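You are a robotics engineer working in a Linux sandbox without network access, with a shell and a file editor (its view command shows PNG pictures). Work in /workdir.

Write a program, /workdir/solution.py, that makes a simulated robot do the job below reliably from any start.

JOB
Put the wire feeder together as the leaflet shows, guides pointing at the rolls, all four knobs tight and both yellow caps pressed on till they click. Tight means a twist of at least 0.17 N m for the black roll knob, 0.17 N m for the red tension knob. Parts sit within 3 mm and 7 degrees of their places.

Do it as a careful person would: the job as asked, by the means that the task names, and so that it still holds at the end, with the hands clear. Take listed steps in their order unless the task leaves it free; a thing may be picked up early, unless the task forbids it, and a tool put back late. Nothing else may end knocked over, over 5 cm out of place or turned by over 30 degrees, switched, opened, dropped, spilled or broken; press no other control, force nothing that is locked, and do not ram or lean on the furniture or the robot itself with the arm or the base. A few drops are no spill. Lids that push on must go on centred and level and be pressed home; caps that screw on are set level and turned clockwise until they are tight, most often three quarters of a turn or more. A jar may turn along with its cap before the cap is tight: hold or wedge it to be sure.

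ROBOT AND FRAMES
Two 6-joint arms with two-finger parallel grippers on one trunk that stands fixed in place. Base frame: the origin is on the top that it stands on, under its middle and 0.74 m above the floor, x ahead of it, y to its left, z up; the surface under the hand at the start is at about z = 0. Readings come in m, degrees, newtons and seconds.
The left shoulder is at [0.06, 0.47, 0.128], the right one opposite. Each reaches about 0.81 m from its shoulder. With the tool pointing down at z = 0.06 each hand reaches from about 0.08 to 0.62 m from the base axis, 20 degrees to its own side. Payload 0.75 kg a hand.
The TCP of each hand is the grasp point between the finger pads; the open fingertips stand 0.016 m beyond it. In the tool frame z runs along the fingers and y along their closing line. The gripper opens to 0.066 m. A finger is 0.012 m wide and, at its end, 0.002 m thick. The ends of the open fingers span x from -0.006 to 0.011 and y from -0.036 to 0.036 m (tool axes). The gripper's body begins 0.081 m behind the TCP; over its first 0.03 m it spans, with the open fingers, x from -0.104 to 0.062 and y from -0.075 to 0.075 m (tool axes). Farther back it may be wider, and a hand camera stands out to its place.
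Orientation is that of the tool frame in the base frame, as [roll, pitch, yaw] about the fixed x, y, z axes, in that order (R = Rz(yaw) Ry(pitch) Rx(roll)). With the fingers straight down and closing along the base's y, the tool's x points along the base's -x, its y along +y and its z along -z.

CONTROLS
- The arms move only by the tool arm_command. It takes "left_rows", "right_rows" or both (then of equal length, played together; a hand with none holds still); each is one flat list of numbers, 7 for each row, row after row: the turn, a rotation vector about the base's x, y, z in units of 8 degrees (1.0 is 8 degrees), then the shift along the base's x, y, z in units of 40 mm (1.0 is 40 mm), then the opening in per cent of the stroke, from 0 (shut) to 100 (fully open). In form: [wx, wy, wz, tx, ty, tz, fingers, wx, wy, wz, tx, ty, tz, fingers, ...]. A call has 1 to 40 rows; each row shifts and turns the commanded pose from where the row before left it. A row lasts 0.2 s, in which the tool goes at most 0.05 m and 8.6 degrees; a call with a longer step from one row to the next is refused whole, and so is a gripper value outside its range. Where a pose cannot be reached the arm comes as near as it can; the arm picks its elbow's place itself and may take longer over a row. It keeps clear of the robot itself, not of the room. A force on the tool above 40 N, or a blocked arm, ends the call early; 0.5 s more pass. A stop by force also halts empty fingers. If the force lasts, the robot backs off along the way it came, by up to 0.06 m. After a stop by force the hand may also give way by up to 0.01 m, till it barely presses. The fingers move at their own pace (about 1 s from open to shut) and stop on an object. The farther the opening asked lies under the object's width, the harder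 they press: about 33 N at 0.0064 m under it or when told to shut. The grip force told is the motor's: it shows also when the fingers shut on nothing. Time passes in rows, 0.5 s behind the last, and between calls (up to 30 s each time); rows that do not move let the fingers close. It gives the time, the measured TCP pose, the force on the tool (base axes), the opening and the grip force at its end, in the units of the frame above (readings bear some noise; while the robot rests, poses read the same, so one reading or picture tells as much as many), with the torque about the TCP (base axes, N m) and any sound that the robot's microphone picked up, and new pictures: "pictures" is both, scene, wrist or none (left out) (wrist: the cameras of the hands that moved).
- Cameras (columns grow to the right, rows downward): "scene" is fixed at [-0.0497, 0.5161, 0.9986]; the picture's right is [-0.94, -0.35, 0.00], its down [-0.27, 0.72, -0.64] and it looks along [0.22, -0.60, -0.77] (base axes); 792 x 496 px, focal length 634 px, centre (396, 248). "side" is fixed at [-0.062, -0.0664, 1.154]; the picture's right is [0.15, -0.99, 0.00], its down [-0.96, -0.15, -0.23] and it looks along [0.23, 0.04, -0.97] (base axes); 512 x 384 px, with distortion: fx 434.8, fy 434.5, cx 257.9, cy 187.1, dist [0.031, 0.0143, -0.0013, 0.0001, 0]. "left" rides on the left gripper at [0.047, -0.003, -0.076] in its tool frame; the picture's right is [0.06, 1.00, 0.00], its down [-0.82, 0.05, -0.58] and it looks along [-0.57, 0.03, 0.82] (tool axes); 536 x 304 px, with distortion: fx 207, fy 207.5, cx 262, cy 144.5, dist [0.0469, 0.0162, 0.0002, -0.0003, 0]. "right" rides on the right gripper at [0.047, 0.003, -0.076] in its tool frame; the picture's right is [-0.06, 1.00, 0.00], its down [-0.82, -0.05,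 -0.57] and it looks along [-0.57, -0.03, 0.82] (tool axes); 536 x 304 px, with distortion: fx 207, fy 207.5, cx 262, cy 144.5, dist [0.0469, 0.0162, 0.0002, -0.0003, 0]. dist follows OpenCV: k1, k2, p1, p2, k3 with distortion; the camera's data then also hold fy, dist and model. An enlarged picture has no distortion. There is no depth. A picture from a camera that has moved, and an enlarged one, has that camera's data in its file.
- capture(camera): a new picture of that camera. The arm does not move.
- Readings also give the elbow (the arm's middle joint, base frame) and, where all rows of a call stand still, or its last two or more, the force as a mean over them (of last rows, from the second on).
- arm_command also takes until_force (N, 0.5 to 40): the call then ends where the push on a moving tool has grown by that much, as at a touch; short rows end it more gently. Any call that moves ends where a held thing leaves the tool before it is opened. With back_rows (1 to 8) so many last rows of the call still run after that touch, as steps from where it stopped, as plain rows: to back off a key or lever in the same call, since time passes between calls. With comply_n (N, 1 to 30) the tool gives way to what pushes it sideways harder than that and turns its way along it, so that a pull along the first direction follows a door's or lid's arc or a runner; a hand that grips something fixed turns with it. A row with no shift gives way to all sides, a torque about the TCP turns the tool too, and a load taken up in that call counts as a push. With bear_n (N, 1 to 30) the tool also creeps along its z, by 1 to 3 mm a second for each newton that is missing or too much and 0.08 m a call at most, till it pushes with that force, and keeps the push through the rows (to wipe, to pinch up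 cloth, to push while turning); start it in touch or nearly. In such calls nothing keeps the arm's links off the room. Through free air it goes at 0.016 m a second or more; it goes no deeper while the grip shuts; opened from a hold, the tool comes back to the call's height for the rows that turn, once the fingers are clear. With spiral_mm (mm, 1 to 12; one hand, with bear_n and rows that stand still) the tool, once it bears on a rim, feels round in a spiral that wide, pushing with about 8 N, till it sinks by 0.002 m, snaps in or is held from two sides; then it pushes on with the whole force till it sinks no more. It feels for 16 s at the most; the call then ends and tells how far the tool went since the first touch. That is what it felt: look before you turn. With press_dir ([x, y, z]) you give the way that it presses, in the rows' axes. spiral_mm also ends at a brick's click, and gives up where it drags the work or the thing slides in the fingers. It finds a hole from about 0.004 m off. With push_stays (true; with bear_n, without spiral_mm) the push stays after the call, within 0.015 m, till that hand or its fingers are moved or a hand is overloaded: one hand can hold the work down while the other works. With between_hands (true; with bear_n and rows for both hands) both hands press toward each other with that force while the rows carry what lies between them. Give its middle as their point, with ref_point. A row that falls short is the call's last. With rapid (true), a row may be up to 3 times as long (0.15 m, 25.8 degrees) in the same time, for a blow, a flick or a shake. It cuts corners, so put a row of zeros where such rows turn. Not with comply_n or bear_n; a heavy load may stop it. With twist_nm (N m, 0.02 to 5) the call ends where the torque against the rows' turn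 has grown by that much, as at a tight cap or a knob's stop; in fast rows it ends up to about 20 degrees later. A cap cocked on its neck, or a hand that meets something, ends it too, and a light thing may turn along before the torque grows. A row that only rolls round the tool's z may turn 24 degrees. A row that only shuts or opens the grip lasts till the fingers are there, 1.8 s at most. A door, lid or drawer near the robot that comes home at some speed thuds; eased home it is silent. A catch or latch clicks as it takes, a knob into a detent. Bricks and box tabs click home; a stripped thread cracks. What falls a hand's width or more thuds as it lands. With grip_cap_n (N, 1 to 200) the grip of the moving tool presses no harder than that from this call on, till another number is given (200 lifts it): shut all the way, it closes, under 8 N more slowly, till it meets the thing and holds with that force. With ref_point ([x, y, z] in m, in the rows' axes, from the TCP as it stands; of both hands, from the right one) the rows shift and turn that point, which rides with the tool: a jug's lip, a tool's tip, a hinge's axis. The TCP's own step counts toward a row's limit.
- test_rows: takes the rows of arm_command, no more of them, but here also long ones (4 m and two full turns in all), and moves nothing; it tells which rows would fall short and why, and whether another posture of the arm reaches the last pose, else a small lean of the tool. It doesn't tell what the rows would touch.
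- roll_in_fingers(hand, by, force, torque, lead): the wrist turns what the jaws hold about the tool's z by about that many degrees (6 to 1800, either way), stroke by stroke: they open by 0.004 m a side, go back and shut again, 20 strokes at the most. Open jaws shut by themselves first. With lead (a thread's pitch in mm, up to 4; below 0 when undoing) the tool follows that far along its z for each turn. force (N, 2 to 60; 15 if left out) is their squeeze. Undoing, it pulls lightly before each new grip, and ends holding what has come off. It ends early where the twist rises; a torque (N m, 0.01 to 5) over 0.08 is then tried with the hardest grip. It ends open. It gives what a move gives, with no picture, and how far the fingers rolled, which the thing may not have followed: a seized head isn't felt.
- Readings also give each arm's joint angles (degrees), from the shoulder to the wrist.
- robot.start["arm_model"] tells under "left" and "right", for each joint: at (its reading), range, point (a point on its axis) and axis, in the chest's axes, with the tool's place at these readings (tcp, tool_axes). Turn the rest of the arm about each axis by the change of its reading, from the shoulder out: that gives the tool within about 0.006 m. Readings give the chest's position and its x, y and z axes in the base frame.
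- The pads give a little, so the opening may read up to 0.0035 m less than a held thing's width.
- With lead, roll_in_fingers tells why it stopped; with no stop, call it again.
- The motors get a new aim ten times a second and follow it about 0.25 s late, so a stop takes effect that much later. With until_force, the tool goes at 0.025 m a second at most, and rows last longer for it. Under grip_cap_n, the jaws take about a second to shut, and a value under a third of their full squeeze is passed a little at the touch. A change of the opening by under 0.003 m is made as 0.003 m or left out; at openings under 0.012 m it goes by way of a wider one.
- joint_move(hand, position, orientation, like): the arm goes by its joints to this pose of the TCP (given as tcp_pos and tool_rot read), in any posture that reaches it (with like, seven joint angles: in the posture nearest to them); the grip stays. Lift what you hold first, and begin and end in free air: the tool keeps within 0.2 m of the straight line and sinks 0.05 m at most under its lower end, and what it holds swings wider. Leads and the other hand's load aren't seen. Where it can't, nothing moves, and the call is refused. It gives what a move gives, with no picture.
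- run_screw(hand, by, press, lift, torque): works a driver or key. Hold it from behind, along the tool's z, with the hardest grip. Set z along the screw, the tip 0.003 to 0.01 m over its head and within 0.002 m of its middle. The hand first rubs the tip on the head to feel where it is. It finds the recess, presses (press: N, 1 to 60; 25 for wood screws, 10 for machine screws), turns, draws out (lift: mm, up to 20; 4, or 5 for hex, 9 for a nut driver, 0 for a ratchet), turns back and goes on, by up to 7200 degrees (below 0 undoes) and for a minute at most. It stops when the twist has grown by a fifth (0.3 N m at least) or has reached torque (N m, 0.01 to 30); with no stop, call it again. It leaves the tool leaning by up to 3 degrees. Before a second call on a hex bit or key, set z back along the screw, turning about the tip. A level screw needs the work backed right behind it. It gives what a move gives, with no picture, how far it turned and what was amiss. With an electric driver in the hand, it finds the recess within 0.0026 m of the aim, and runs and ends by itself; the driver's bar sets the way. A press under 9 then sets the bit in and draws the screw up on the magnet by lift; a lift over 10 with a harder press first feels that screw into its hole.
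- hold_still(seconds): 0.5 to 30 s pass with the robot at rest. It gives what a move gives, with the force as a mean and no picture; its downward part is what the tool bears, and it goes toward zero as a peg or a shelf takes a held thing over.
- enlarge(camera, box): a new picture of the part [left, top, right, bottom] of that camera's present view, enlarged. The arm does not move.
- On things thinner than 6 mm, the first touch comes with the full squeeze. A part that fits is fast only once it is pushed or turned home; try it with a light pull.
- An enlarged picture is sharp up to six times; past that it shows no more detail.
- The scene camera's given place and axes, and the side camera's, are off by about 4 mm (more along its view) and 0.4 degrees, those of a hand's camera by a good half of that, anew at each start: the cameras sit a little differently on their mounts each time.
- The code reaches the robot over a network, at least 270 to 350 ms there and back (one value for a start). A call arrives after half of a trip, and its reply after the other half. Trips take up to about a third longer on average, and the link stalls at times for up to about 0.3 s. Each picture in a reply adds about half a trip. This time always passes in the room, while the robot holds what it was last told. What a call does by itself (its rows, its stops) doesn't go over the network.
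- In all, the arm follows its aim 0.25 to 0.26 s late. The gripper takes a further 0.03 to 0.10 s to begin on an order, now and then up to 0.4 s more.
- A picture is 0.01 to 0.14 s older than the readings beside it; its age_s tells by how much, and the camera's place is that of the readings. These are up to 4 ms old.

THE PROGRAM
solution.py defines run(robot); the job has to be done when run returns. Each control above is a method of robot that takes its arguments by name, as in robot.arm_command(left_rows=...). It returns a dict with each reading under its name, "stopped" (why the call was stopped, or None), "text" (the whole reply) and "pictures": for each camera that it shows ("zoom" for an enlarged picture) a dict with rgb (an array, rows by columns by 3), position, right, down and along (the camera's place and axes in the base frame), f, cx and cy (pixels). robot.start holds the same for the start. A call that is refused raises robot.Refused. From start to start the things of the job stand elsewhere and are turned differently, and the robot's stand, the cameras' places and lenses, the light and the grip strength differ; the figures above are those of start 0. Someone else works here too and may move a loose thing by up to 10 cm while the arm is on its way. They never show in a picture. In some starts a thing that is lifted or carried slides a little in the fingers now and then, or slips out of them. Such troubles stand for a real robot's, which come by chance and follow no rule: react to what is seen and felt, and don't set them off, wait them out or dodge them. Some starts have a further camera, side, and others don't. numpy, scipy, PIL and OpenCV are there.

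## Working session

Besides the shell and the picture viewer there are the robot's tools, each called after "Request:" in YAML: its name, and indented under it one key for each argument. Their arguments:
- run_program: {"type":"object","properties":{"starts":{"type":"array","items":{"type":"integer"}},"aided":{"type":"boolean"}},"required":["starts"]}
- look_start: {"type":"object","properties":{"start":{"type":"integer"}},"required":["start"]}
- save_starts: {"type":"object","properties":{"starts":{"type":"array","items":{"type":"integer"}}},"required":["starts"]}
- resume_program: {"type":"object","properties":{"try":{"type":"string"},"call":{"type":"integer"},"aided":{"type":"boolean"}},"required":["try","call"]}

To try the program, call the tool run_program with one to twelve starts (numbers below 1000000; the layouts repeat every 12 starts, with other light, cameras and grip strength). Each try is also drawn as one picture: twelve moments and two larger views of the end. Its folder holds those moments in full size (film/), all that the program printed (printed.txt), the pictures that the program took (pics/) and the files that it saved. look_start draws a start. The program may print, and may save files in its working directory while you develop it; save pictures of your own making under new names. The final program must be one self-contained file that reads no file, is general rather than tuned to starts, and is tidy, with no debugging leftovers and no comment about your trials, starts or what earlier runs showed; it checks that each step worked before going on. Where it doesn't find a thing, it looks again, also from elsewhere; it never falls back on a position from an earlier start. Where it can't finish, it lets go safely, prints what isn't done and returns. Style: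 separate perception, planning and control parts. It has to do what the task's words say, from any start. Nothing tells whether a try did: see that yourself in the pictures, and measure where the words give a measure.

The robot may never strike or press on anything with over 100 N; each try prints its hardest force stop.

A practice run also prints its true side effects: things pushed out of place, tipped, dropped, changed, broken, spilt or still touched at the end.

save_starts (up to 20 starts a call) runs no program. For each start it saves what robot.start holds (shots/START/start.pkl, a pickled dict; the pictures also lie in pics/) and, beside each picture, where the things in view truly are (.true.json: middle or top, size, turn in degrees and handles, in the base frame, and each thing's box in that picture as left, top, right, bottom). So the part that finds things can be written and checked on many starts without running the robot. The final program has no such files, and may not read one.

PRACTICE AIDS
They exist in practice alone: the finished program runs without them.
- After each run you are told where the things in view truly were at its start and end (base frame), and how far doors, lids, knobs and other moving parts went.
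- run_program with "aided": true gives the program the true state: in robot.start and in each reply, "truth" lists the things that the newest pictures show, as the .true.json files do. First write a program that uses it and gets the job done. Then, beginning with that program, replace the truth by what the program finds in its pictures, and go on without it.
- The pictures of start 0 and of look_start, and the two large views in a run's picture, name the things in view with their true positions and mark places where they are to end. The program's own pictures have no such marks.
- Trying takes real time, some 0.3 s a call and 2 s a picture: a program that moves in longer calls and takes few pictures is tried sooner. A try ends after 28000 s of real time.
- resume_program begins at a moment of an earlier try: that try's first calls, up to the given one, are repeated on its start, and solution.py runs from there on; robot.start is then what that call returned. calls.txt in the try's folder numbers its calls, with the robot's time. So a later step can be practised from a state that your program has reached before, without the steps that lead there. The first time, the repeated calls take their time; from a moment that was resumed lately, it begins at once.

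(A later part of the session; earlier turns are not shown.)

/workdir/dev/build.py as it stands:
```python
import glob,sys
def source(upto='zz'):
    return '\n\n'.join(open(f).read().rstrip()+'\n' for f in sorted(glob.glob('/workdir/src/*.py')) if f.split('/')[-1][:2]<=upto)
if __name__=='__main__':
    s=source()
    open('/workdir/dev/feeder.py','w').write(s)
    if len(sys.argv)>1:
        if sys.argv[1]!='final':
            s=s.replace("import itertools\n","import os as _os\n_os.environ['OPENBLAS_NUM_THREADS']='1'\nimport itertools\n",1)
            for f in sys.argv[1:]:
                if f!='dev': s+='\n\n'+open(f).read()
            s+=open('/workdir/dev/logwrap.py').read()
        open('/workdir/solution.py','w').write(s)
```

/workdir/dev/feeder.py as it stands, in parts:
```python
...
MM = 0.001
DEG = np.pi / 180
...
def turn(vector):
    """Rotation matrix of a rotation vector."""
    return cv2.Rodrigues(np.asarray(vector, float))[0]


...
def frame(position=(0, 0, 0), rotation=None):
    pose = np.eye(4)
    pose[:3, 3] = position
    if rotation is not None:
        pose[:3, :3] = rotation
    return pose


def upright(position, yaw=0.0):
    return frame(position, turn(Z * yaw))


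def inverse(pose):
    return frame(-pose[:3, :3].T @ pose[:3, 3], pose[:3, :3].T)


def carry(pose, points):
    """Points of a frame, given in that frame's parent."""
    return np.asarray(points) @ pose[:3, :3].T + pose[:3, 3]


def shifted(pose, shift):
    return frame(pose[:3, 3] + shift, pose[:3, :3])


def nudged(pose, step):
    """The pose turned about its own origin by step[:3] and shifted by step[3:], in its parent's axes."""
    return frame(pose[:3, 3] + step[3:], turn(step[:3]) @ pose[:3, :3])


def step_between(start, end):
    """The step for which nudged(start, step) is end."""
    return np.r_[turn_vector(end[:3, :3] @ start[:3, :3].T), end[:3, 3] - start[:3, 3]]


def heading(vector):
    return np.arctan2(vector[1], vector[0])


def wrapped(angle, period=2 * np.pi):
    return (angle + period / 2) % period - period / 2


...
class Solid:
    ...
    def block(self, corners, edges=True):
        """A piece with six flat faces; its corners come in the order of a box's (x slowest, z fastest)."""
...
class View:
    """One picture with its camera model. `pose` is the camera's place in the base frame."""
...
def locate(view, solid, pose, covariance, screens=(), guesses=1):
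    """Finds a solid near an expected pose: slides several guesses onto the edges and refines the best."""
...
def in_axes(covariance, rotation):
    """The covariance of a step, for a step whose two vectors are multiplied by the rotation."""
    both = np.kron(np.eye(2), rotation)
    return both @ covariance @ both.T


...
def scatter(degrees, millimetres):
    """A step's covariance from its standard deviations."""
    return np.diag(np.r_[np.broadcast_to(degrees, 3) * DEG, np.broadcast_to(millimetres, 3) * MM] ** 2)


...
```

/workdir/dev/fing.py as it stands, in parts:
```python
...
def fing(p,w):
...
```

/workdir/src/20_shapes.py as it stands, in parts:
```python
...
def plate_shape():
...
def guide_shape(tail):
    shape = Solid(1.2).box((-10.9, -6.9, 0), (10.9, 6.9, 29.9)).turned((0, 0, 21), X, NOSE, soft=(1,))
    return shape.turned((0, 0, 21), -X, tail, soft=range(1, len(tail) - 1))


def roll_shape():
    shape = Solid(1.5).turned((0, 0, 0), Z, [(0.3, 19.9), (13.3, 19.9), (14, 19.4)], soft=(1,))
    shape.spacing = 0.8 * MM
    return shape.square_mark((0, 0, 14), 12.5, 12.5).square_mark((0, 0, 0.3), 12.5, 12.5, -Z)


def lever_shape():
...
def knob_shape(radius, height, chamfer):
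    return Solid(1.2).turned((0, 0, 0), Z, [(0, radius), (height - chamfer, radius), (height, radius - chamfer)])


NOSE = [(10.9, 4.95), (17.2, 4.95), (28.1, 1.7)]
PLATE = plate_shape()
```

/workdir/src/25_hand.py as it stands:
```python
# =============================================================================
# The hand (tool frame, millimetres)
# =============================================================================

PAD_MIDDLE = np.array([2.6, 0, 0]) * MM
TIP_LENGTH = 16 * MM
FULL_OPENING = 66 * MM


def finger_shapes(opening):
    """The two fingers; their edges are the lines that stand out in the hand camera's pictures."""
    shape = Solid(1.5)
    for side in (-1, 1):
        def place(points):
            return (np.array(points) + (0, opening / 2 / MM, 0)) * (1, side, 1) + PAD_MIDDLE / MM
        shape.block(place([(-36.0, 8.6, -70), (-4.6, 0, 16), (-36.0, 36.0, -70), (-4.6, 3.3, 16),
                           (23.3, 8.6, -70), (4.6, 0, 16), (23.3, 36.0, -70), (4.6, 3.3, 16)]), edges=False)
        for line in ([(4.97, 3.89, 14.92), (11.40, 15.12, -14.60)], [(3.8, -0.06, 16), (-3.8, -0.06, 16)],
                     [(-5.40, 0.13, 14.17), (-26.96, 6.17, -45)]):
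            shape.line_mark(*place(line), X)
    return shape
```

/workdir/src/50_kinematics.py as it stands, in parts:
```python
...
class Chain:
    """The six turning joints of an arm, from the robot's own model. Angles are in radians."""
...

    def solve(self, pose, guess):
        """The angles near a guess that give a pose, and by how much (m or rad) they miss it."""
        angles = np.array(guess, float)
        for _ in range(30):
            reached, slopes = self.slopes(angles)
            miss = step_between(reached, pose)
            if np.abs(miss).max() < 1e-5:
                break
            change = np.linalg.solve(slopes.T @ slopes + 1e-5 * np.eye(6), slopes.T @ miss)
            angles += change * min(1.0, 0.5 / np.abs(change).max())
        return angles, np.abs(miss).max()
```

View /workdir/tmp/a.png

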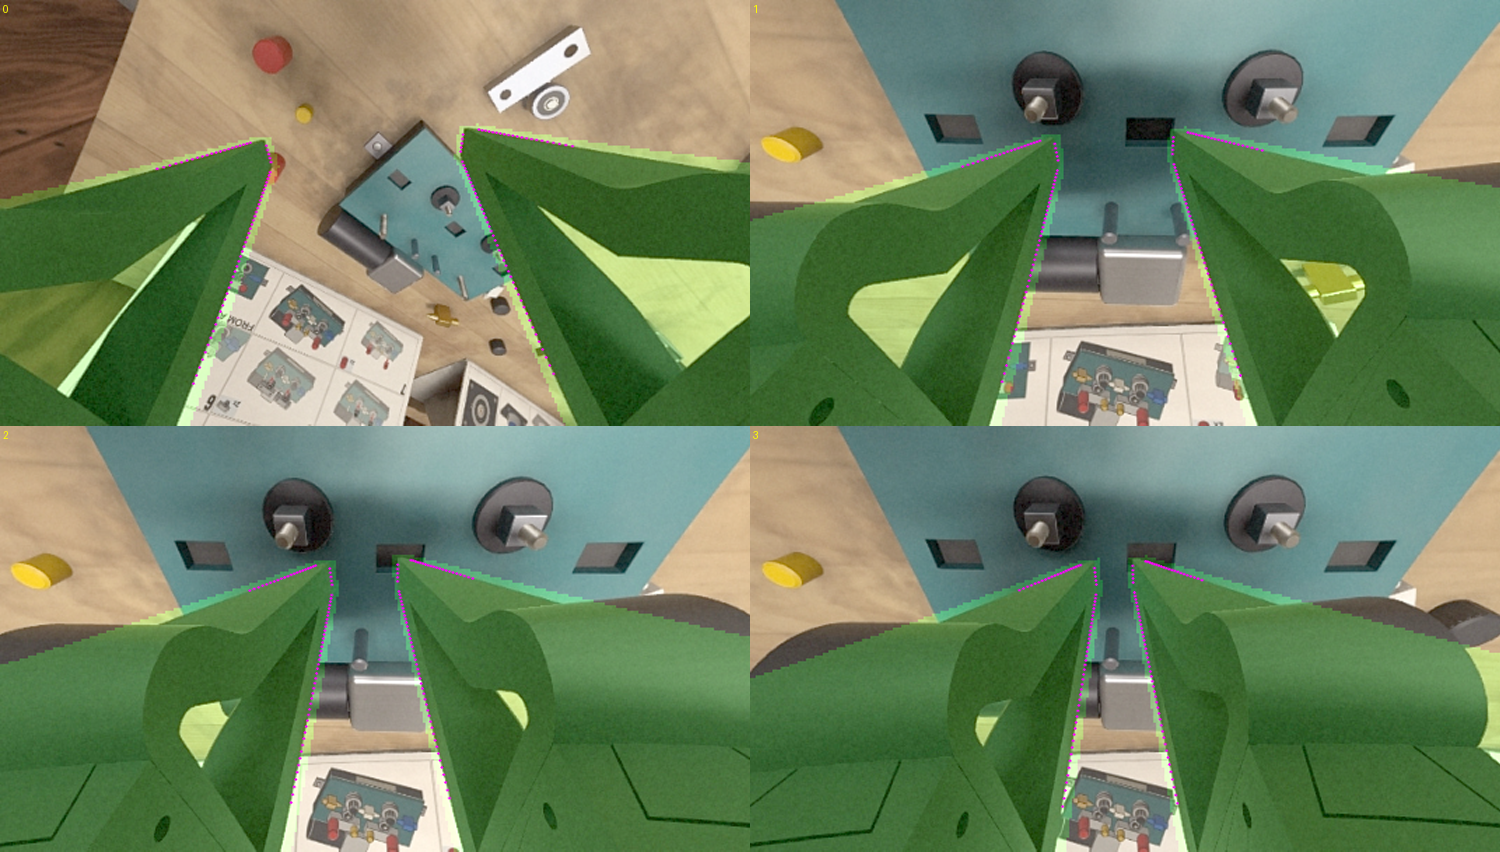

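```bash
cd /workdir && python3 - <<'E'
p='src/25_hand.py'; s=open(p).read()
s=s.replace('''        for line in (''','''        shape.block(place(list(itertools.product((-36, 25), (24, 44), (-70, -43)))), edges=False)
        for line in (''')
open(p,'w').write(s)
p='src/20_shapes.py'; s=open(p).read()
s=s.replace('''NOSE = [(10.9, 4.95), (17.2, 4.95), (28.1, 1.7)]
PLATE = plate_shape()''','''@dataclass(eq=False)
class Kind:
    """A sort of part. `period` is the turn after which it looks the same (0: round)."""
    name: str
    shape: Solid
    period: float
    width: float
    grip_height: float


NOSE = [(10.9, 4.95), (17.2, 4.95), (28.1, 1.7)]
PLATE = plate_shape()
BLUE_GUIDE = Kind('blue guide', guide_shape([(10.9, 4), (20.2, 6.9)]), 360 * DEG, 14 * MM, 28 * MM)
WHITE_GUIDE = Kind('white guide', guide_shape(NOSE), 180 * DEG, 14 * MM, 28 * MM)
BRASS_GUIDE = Kind('brass guide', guide_shape([(10.9, 5.5), (23, 5.5)]), 360 * DEG, 14 * MM, 28 * MM)
ROLL = Kind('drive roll', roll_shape(), 90 * DEG, 40 * MM, 18 * MM)
ROLL_KNOB = Kind('black roll knob', knob_shape(12.7, 18, 1.6), 0, 25.4 * MM, 20 * MM)
LEVER = Kind('pressure arm', lever_shape(), 360 * DEG, 24 * MM, 19 * MM)
CAP = Kind('yellow cap', knob_shape(8, 16, 1.3), 0, 16 * MM, 20 * MM)
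TENSION_KNOB = Kind('red tension knob', knob_shape(12.7, 32, 1.6), 0, 25.4 * MM, 28 * MM)''')
open(p,'w').write(s)
p='src/50_kinematics.py'; s=open(p).read()
s=s.replace('''    def solve(self, pose, guess):''','''    def solve(self, pose, guess):''')
open(p,'w').write(s)
E
cat > src/40_calibration.py <<'E'
# =============================================================================
# Perception: where the hand truly is
# =============================================================================

class Calibration:
    """Learns from pictures of the plate and the fingers how an arm differs from its readings.

    A Kalman filter over the joints' offsets, their sag, the camera's mount, the plate's place
    and a small rest error of the tool that holds only near the posture where it was seen.
    """

    OFFSETS, SAG, MOUNT, PLATE, REST = slice(0, 6), slice(6, 8), slice(8, 14), slice(14, 20), slice(20, 26)
    SPREAD = np.r_[np.array([0.7, 0.7, 0.7, 2.5, 2.5, 2.5]) * DEG, [0.15 * DEG] * 2,
                   [0.3 * DEG] * 3, [2.5 * MM] * 3,
                   [0.02 * DEG] * 2, 1.5 * DEG, [10 * MM] * 2, 0.3 * MM,
                   [0.12 * DEG] * 3, [0.4 * MM] * 3]

    def __init__(self, chain, mount, plate):
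        self.chain, self.stated_mount, self.first_plate = chain, mount, plate
        self.state = np.zeros(len(self.SPREAD))
        self.covariance = np.diag(self.SPREAD ** 2)
        self.last_angles = chain.rest

    def _nearness(self, angles):
        return np.exp(-np.linalg.norm((angles - self.last_angles) * (2, 2, 2, 2, 2, 1)))

    def tool(self, angles, state=None):
        """The tool's true pose at these readings of the joints."""
        state = self.state if state is None else state
        pose, points, _ = self.chain.place(angles)
        true = angles + state[self.OFFSETS]
        true[1:3] += state[self.SAG] * np.linalg.norm(pose[:2, 3] - points[1:3, :2], axis=1) / 0.3
        return nudged(self.chain.pose(true), self._nearness(angles) * state[self.REST])

    def mount(self, state=None):
        return nudged(self.stated_mount, (self.state if state is None else state)[self.MOUNT])

    def plate(self, state=None):
        return nudged(self.first_plate, (self.state if state is None else state)[self.PLATE])

    def angles_for(self, pose, guess):
        """The readings at which the tool truly has this pose, or None where there are none near the guess."""
        angles, miss = self.chain.solve(pose, guess)
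        for _ in range(3):
            if miss > 0.02:
                return None
            angles, miss = self.chain.solve(pose @ inverse(self.tool(angles)) @ self.chain.pose(angles), angles)
        return angles if miss < 1e-4 else None

    def _observe(self, view, solid, seen_at, screens, least_support):
        """Fits a solid whose pose in the camera's frame is seen_at(state), and learns from the fit."""
        expected = seen_at(self.state)
        slopes = np.column_stack([step_between(expected, seen_at(self.state + 1e-5 * change))
                                  for change in np.eye(len(self.state))]) / 1e-5
        noise = scatter(0.03, 0.1)
        doubt = slopes @ self.covariance @ slopes.T + noise
        guesses = 40 if doubt[:3, :3].trace() > (1.5 * DEG) ** 2 else 1
        fit = locate(view, solid, expected, 2 * doubt, screens, guesses)
        if fit.support < least_support or fit.count < 40:
            print('   no fit', round(fit.support, 2), fit.count)
            return False
        information = 0.3 * fit.information
        weight = np.linalg.solve(np.eye(6) + information @ doubt, information)
        miss = step_between(expected, fit.pose)
        print('   fit', round(fit.support, 2), fit.count, 'chi2', round(miss @ weight @ miss, 1), miss[:3] / DEG, miss[3:] / MM)
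        if miss @ weight @ miss > 60:
            return False
        gain = self.covariance @ slopes.T @ weight
        self.state = self.state + gain @ miss
        self.covariance = self.covariance - gain @ slopes @ self.covariance
        return True

    def see_fingers(self, view, opening):
        return self._observe(view, finger_shapes(opening), lambda state: inverse(self.mount(state)), (), 0.6)

    def see_plate(self, view, angles, screens):
        keep = np.ones(len(self.state))
        keep[self.REST] = self._nearness(angles)
        self.state, self.last_angles = self.state * keep, angles
        self.covariance = self.covariance * np.outer(keep, keep) + np.diag((1 - keep ** 2) * self.SPREAD ** 2)

        def seen_at(state):
            return inverse(self.tool(angles, state) @ self.mount(state)) @ self.plate(state)
        return self._observe(view, PLATE, seen_at, screens, 0.52)
E
cat > src/60_arm.py <<'E'
class Arm:
    """Moves one arm and its fingers, and keeps its latest readings."""

    ROW_TURN, ROW_SHIFT = 8 * DEG, 40 * MM

    def __init__(self, robot, side):
        self.robot, self.side = robot, side
        self.chain = Chain(robot.start, side)
        self.aperture = 100.0
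        self._take(robot.start)

    def _take(self, reply):
        self.reply = reply
        self.pose = frame(self.reading('tcp_pos'), Rotation.from_euler('xyz', self.reading('tool_rot') * DEG).as_matrix())
        self.angles = self.chain.solve(self.pose, self.reading('joint angles')[Chain.USED] * DEG)[0]
        self.opening = float(self.reading('grip_width'))
        return reply

    def reading(self, name):
        return np.array(self.reply[f'{self.side}_{name}'], float)

    def send(self, steps, **options):
        """Plays steps of the tool (rotation vector and shift), one to a row."""
        steps = np.reshape(steps, (-1, 6))
        rows = np.c_[steps[:, :3] / self.ROW_TURN, steps[:, 3:] / self.ROW_SHIFT, np.full(len(steps), self.aperture)]
        return self._take(self.robot.arm_command(**{f'{self.side}_rows': rows.ravel().tolist()}, **options))

    def steps_along(self, path, pace=1.0):
        steps = []
        for start, end in zip([self.angles, *path], path):
            count, excess = 1, np.inf
            while excess > 1:
                poses = [self.chain.pose(angles) for angles in np.linspace(start, end, count + 1)]
                leg = np.array([step_between(*pair) for pair in zip(poses, poses[1:])])
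                excess = max(np.linalg.norm(leg[:, :3], axis=1).max() / self.ROW_TURN,
                             np.linalg.norm(leg[:, 3:], axis=1).max() / (pace * self.ROW_SHIFT))
                count = max(count + 1, int(count * excess))
            steps.extend(leg)
        return steps

    def follow(self, path, pace=1.0, rest=1, **options):
        """Goes through a list of postures; tells whether it got to the end unhindered."""
        steps = self.steps_along(path, pace) + [np.zeros(6)] * rest
        return not any(self.send(steps[i:i + 40], **options)['stopped'] for i in range(0, len(steps), 40))

    def set_opening(self, opening):
        """The opening that the fingers take with the next rows."""
        self.aperture = float(np.clip(100 * opening / FULL_OPENING, 0, 100))

    def grip(self, opening, rows=2, **options):
        self.set_opening(opening)
        return self.send(np.zeros((rows, 6)), **options)
E
cat > dev/exp.py <<'E'
np.set_printoptions(precision=2,suppress=True,linewidth=200)
TN={'blue wire guide':BLUE_GUIDE,'white wire guide':WHITE_GUIDE,'brass wire guide':BRASS_GUIDE,'drive roll':ROLL,'black roll knob':ROLL_KNOB,'pressure arm':LEVER,'yellow pivot cap':CAP,'red tension knob':TENSION_KNOB}
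TOFF={BLUE_GUIDE:(-4,0,0),BRASS_GUIDE:(-2.5,0,0),LEVER:(0,16.5,0)}
DOWN=turn(X*np.pi)
class Exp:
    def __init__(s,robot):
        s.robot=robot; s.arm=a=Arm(robot,'right'); v=View(robot.start['pictures']['right'])
        s.cal=Calibration(a.chain,inverse(a.pose)@v.pose,upright((.272,-.170,.034),-90*DEG)); s.placed=[]
        s.parts=[]
        for t in robot.start['truth']:
            if t['name'] in TN:
                k=TN[t['name']]; P=upright((*t['centre'][:2],0),t['yaw']*DEG)@frame(np.array(TOFF.get(k,(0,0,0)))*MM); s.parts.append([k,P])
    def tool(s): return s.cal.tool(s.arm.angles)
    def ik(s,T):
        ch=s.arm.chain; q1=heading(T[:3,3]-ch.shoulder)
        return s.cal.angles_for(T,np.array([q1,0,1.6,0,1.5,wrapped(q1-heading(T[:3,0])+np.pi)]))
    def rel(s,T): 
        P=inverse(s.cal.plate())@T; return f'{P[:3,3]/MM} yaw {heading(P[:3,0])/DEG:.1f} tilt {P[:2,2]/DEG}'
    def go(s,T,**k):
        s.arm.follow([s.ik(T)],**k); e=step_between(T,s.tool()); print(f"  t={s.arm.reply['t']} err",e[:3]/DEG,e[3:]/MM,'F',s.arm.reading('ft_force'),s.arm.reply['stopped'])
    def travel(s,T,z=.13):
        A=s.tool(); A[2,3]=max(A[2,3],z); B=T.copy(); B[2,3]=max(B[2,3],z)
        s.arm.follow([s.cal.angles_for(A,s.arm.angles),s.ik(B),s.ik(T)]); e=step_between(T,s.tool()); print(f"  t={s.arm.reply['t']} travel err",e[:3]/DEG,e[3:]/MM,s.arm.reply['stopped'])
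    def look(s,held=None,fingers=False):
        r=s.robot.capture(camera='right'); s.truth=r.get('truth',[])
        if 'right_tcp_pos' in r: s.arm._take(r)
        v=View(r['pictures']['right'])
        if fingers: s.cal.see_fingers(v,s.arm.opening)
        Mi=inverse(s.cal.mount()); Ci=inverse(s.tool()@s.cal.mount())
        v.fing=(finger_shapes(s.arm.opening),Mi,1*MM)
        scr=[v.fing]+[(k.shape,Ci@s.cal.plate()@P,1.5*MM) for k,P in s.placed]
        if held: scr.append((held[0].shape,Mi@held[1],3*MM))
        s.cal.see_plate(v,s.arm.angles,scr); v.pose=s.tool()@s.cal.mount(); return v
    def calibrate(s):
        for p,yaw in (((.22,-.19,.20),180),((.28,-.24,.12),260),((.28,-.12,.11),95)):
            s.travel(upright(p,yaw*DEG)@frame(rotation=DOWN)); s.look(fingers=True)
        print('cal',s.cal.state[:8]/DEG,s.cal.mount()[:3,3]/MM,s.cal.plate()[:3,3]/MM,heading(s.cal.plate()[:3,0])/DEG)
    def tr(s,k,near):
        c=[t for t in s.truth if TN.get(t['name']) is k]
        if not c: return None
        t=min(c,key=lambda t:np.linalg.norm(t['centre']-near)); return 'truth',carry(inverse(upright((.272,-.170,.034),-90*DEG)),t['centre'])/MM,t.get('yaw',0)+90,t.get('tilt')
    def pick(s,k,P,G):
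        P=s.cal.plate()@inverse(s.cal.first_plate)@P
        s.arm.set_opening(min(k.width+24*MM,.066))
        s.travel(shifted(P@G,.04*Z)); v=s.look()
        f=locate(v,k.shape,inverse(v.pose)@P,in_axes(scatter((.2,.2,5),(5,5,.7)),v.pose[:3,:3].T),[v.fing]); Q=v.pose@f.pose
        print(' seen',k.name,round(f.support,2),f.count,step_between(P,Q)[3:]/MM,step_between(P,Q)[:3]/DEG)
        P=upright((*Q[:2,3],0),heading(Q[:3,0]) if k.period else heading(P[:3,0]))
        s.go(shifted(P@G,.012*Z),pace=.3); s.go(P@G,pace=.15)
        s.arm.grip(0); print(' width',s.arm.opening,s.arm.reading('grip_force'),step_between(P@G,s.tool())[3:]/MM)
        return inverse(s.tool())@P
    def inhand(s,k,H):
        v=s.look((k,H)); M=s.cal.mount()
        f=locate(v,k.shape,inverse(M)@H,in_axes(scatter((1,3,3 if k.period else .01),(2,2,1.5)),M[:3,:3].T),[v.fing[:2]+(0.3*MM,)]); H2=M@f.pose
        d=step_between(H,H2); print(' inhand',round(f.support,2),f.count,'at',H2[:3,3]/MM,'d',d[:3]/DEG,d[3:]/MM,'|',s.rel(s.tool()@H2),s.tr(k,s.tool()[:3,3]))
        return H2
    def place(s,k,H,seat,entry,bear=6):
        s.travel(shifted(s.cal.plate()@seat@inverse(H),(entry+.025)*Z),z=.12)
        H=s.inhand(k,H); T=s.cal.plate()@seat@inverse(H)
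        s.go(shifted(T,(entry+.012)*Z),pace=.15); s.go(shifted(T,(entry+.003)*Z),pace=.1)
        t=s.arm.reply['t']; r=s.arm.send(np.zeros((3,6)),bear_n=bear,spiral_mm=4)
        print(' spiral',round(r['t']-t,1),r['stopped'],s.rel(s.tool()@H)); s.text(r)
        H=s.inhand(k,H)
        return H
    def text(s,r): print('    >',' | '.join(l for l in r['text'].split('\n') if not l.startswith(('left_','chest','right_joint','right_elbow','right_tcp','right_tool','t:'))))
    def leave(s,k,seat):
        s.arm.grip(k.width+10*MM); s.placed.append((k,seat)); s.go(shifted(s.tool(),.045*Z),pace=.4); s.arm.grip(.066); v=s.look()
        f=locate(v,k.shape,inverse(v.pose)@s.cal.plate()@seat,in_axes(scatter((1,1,3 if k.period else .01),(.7,.7,3)),v.pose[:3,:3].T),[v.fing,(PLATE,inverse(v.pose)@s.cal.plate(),0)])
        print(' left',round(f.support,2),f.count,s.rel(v.pose@f.pose),s.tr(k,carry(s.cal.plate(),seat[:3,3])))
    def choose(s,k,seat):
        best=None
        for i,(kk,P) in enumerate(s.parts):
            if kk is not k: continue
            gx=np.sign(seat[0,3])*26*MM if k is LEVER else 0
            per=k.period or 30*DEG
            for a in np.arange(0,6.28,per):
              for b in np.arange(0,6.28,per if k.period else 90*DEG):
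                for y in (0,np.pi):
                    G=upright((gx,0,k.grip_height),y)@frame(rotation=DOWN)@frame(-PAD_MIDDLE); Pa=P@upright((0,0,0),a); Sb=seat@upright((0,0,0),b)
                    q=[s.ik(Pa@G),s.ik(shifted(Pa@G,.06*Z)),s.ik(s.cal.plate()@Sb@G)]
                    if any(x is None for x in q): continue
                    c=abs(q[0][5])**2+abs(q[2][5])**2+50*abs(np.linalg.norm(P[:2,3]-(.06,-.47))-.35)
                    if best is None or c<best[0]: best=(c,i,Pa,G,Sb)
        s.parts.pop(best[1]); return best[2:]
    def do(s,k,x,y,z,yaw,entry,bear=6):
        print('=====',k.name,len(s.robot.log)); P,G,seat=s.choose(k,upright(np.array((x,y,z))*MM,yaw*DEG)); H=s.pick(k,P,G); H=s.place(k,H,seat,entry*MM,bear); return H,seat
E
cat > dev/e5.py <<'E'
def run(robot):
    s=Exp(robot); s.calibrate()
    for k,x,yaw in ((BLUE_GUIDE,-94,0),(WHITE_GUIDE,0,0)):
        H,seat=s.do(k,x,0,-8,yaw,8); s.leave(k,seat)
    H,seat=s.do(ROLL,-45,-20,6,0,13.5); s.leave(ROLL,seat)
    H,seat=s.do(ROLL_KNOB,-45,-20,20,0,10.5)
    t=s.arm.reply['t']; r=s.arm._take(robot.roll_in_fingers(hand='right',by=1800,force=15,torque=.25,lead=1.0)); print(r['t']-t,s.rel(s.tool()@H)); s.text(r); s.leave(ROLL_KNOB,seat)
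    H,seat=s.do(LEVER,-45,46.1,0,0,33); s.leave(LEVER,seat)
    H,seat=s.do(CAP,-19,46.1,18,0,8,25); s.leave(CAP,seat)
    H,seat=s.do(TENSION_KNOB,-71,46.1,18,0,15)
    t=s.arm.reply['t']; r=s.arm._take(robot.roll_in_fingers(hand='right',by=1800,force=15,torque=.25,lead=1.0)); print(r['t']-t,s.rel(s.tool()@H)); s.text(r); s.leave(TENSION_KNOB,seat)
E
python3 dev/build.py dev dev/exp.py dev/e5.py
```

```text
(no output)
```

Request:
run_program:
  starts: [1,7]
  aided: true

```text
start 1: the program ran to its end; ended at 433 s after 113 calls; force stops 0; side effects: none; picture: runs/007_start1/film.png
truly, at the start (base frame, m): blue wire guide middle [0.08, -0.061, 0.015], turned 1.0 degrees; white wire guide middle [0.309, 0.022, 0.015], turned -101.0 degrees; brass wire guide middle [0.347, 0.017, 0.015], turned -88.0 degrees; drive roll middle [0.157, -0.014, 0.007], turned -99.0 degrees; pressure arm middle [0.132, -0.308, 0.012], turned -6.0 degrees; drive roll middle [0.239, 0.11, 0.007], turned 79.0 degrees; pressure arm middle [0.438, -0.312, 0.012], turned 144.0 degrees; black roll knob middle [0.388, -0.065, 0.009], turned 113.0 degrees; red tension knob middle [0.034, -0.335, 0.016], turned -101.0 degrees; yellow pivot cap middle [0.323, -0.344, 0.008], turned 55.0 degrees; black roll knob middle [0.461, -0.014, 0.009], turned 34.0 degrees; red tension knob middle [0.198, -0.469, 0.016], turned -54.0 degrees; yellow pivot cap middle [0.314, -0.46, 0.008], turned 92.0 degrees; brass retaining cap middle [0.31, 0.49, 0.016], turned -90.0 degrees; copper nozzle middle [0.22, 0.49, 0.023], turned -90.0 degrees; leaflet middle [0.559, 0.34, 0.133], turned -90.0 degrees
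truly, at the end (base frame, m): blue wire guide middle [0.27, -0.08, 0.042], turned -90.0 degrees; white wire guide middle [0.27, -0.17, 0.042], turned -90.0 degrees; brass wire guide middle [0.347, 0.017, 0.015], turned -89.0 degrees; drive roll middle [0.25, -0.125, 0.048], turned -89.0 degrees; pressure arm middle [0.132, -0.308, 0.012], turned -6.0 degrees; drive roll middle [0.239, 0.11, 0.007], turned 79.0 degrees; pressure arm middle [0.299, -0.126, 0.047], turned -90.0 degrees; black roll knob middle [0.25, -0.125, 0.068], turned -21.0 degrees; red tension knob middle [0.034, -0.335, 0.016], turned -101.0 degrees; yellow pivot cap middle [0.316, -0.151, 0.061], turned 120.0 degrees; black roll knob middle [0.461, -0.014, 0.009], turned 34.0 degrees; red tension knob middle [0.316, -0.099, 0.074], turned 86.0 degrees; yellow pivot cap middle [0.314, -0.46, 0.008], turned 92.0 degrees; leaflet middle [0.6, -0.187, 0.133], turned -89.0 degrees; brass retaining cap middle [0.31, 0.49, 0.016], turned -90.0 degrees; copper nozzle middle [0.22, 0.49, 0.023], turned -90.0 degrees
real time 561 cpu 25 calls 114

start 7: the program ran to its end; ended at 308 s after 113 calls; force stops 5, the hardest at 53 N; side effects: none; picture: runs/007_start7/film.png
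truly, at the start (base frame, m): blue wire guide middle [0.11, -0.17, 0.015], turned -16.0 degrees; white wire guide middle [0.206, -0.093, 0.015], turned 85.0 degrees; brass wire guide middle [0.281, -0.048, 0.015], turned -14.0 degrees; drive roll middle [0.115, 0.083, 0.007], turned -19.0 degrees; pressure arm middle [0.253, -0.394, 0.012], turned -172.0 degrees; drive roll middle [0.273, 0.008, 0.007], turned 59.0 degrees; pressure arm middle [0.138, -0.251, 0.012], turned -27.0 degrees; black roll knob middle [0.368, -0.037, 0.009], turned -77.0 degrees; red tension knob middle [-0.001, -0.324, 0.016], turned 28.0 degrees; yellow pivot cap middle [0.266, -0.523, 0.008], turned -109.0 degrees; black roll knob middle [0.387, 0.076, 0.009], turned 20.0 degrees; red tension knob middle [0.368, -0.529, 0.016], turned 37.0 degrees; yellow pivot cap middle [0.379, -0.38, 0.008], turned 164.0 degrees; brass retaining cap middle [0.31, 0.44, 0.016], turned -90.0 degrees; copper nozzle middle [0.22, 0.44, 0.023], turned -90.0 degrees; leaflet middle [0.559, 0.29, 0.133], turned -90.0 degrees
truly, at the end (base frame, m): blue wire guide middle [0.11, -0.17, 0.015], turned -16.0 degrees; white wire guide middle [0.206, -0.093, 0.015], turned 85.0 degrees; brass wire guide middle [0.281, -0.048, 0.015], turned -14.0 degrees; drive roll middle [0.115, 0.083, 0.007], turned -19.0 degrees; pressure arm middle [0.253, -0.394, 0.012], turned -172.0 degrees; drive roll middle [0.273, 0.008, 0.007], turned 59.0 degrees; pressure arm middle [0.266, -0.171, 0.066], turned -66.0 degrees; black roll knob middle [0.368, -0.037, 0.009], turned -77.0 degrees; red tension knob middle [-0.001, -0.324, 0.016], turned 28.0 degrees; yellow pivot cap middle [0.266, -0.523, 0.008], turned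 -109.0 degrees; black roll knob middle [0.387, 0.076, 0.009], turned 20.0 degrees; red tension knob middle [0.368, -0.529, 0.016], turned 37.0 degrees; yellow pivot cap middle [0.379, -0.38, 0.008], turned 164.0 degrees; brass retaining cap middle [0.31, 0.44, 0.016], turned -90.0 degrees; leaflet middle [0.564, -0.228, 0.133], turned -103.0 degrees; copper nozzle middle [0.22, 0.44, 0.023], turned -90.0 degrees
real time 352 cpu 18 calls 114
```

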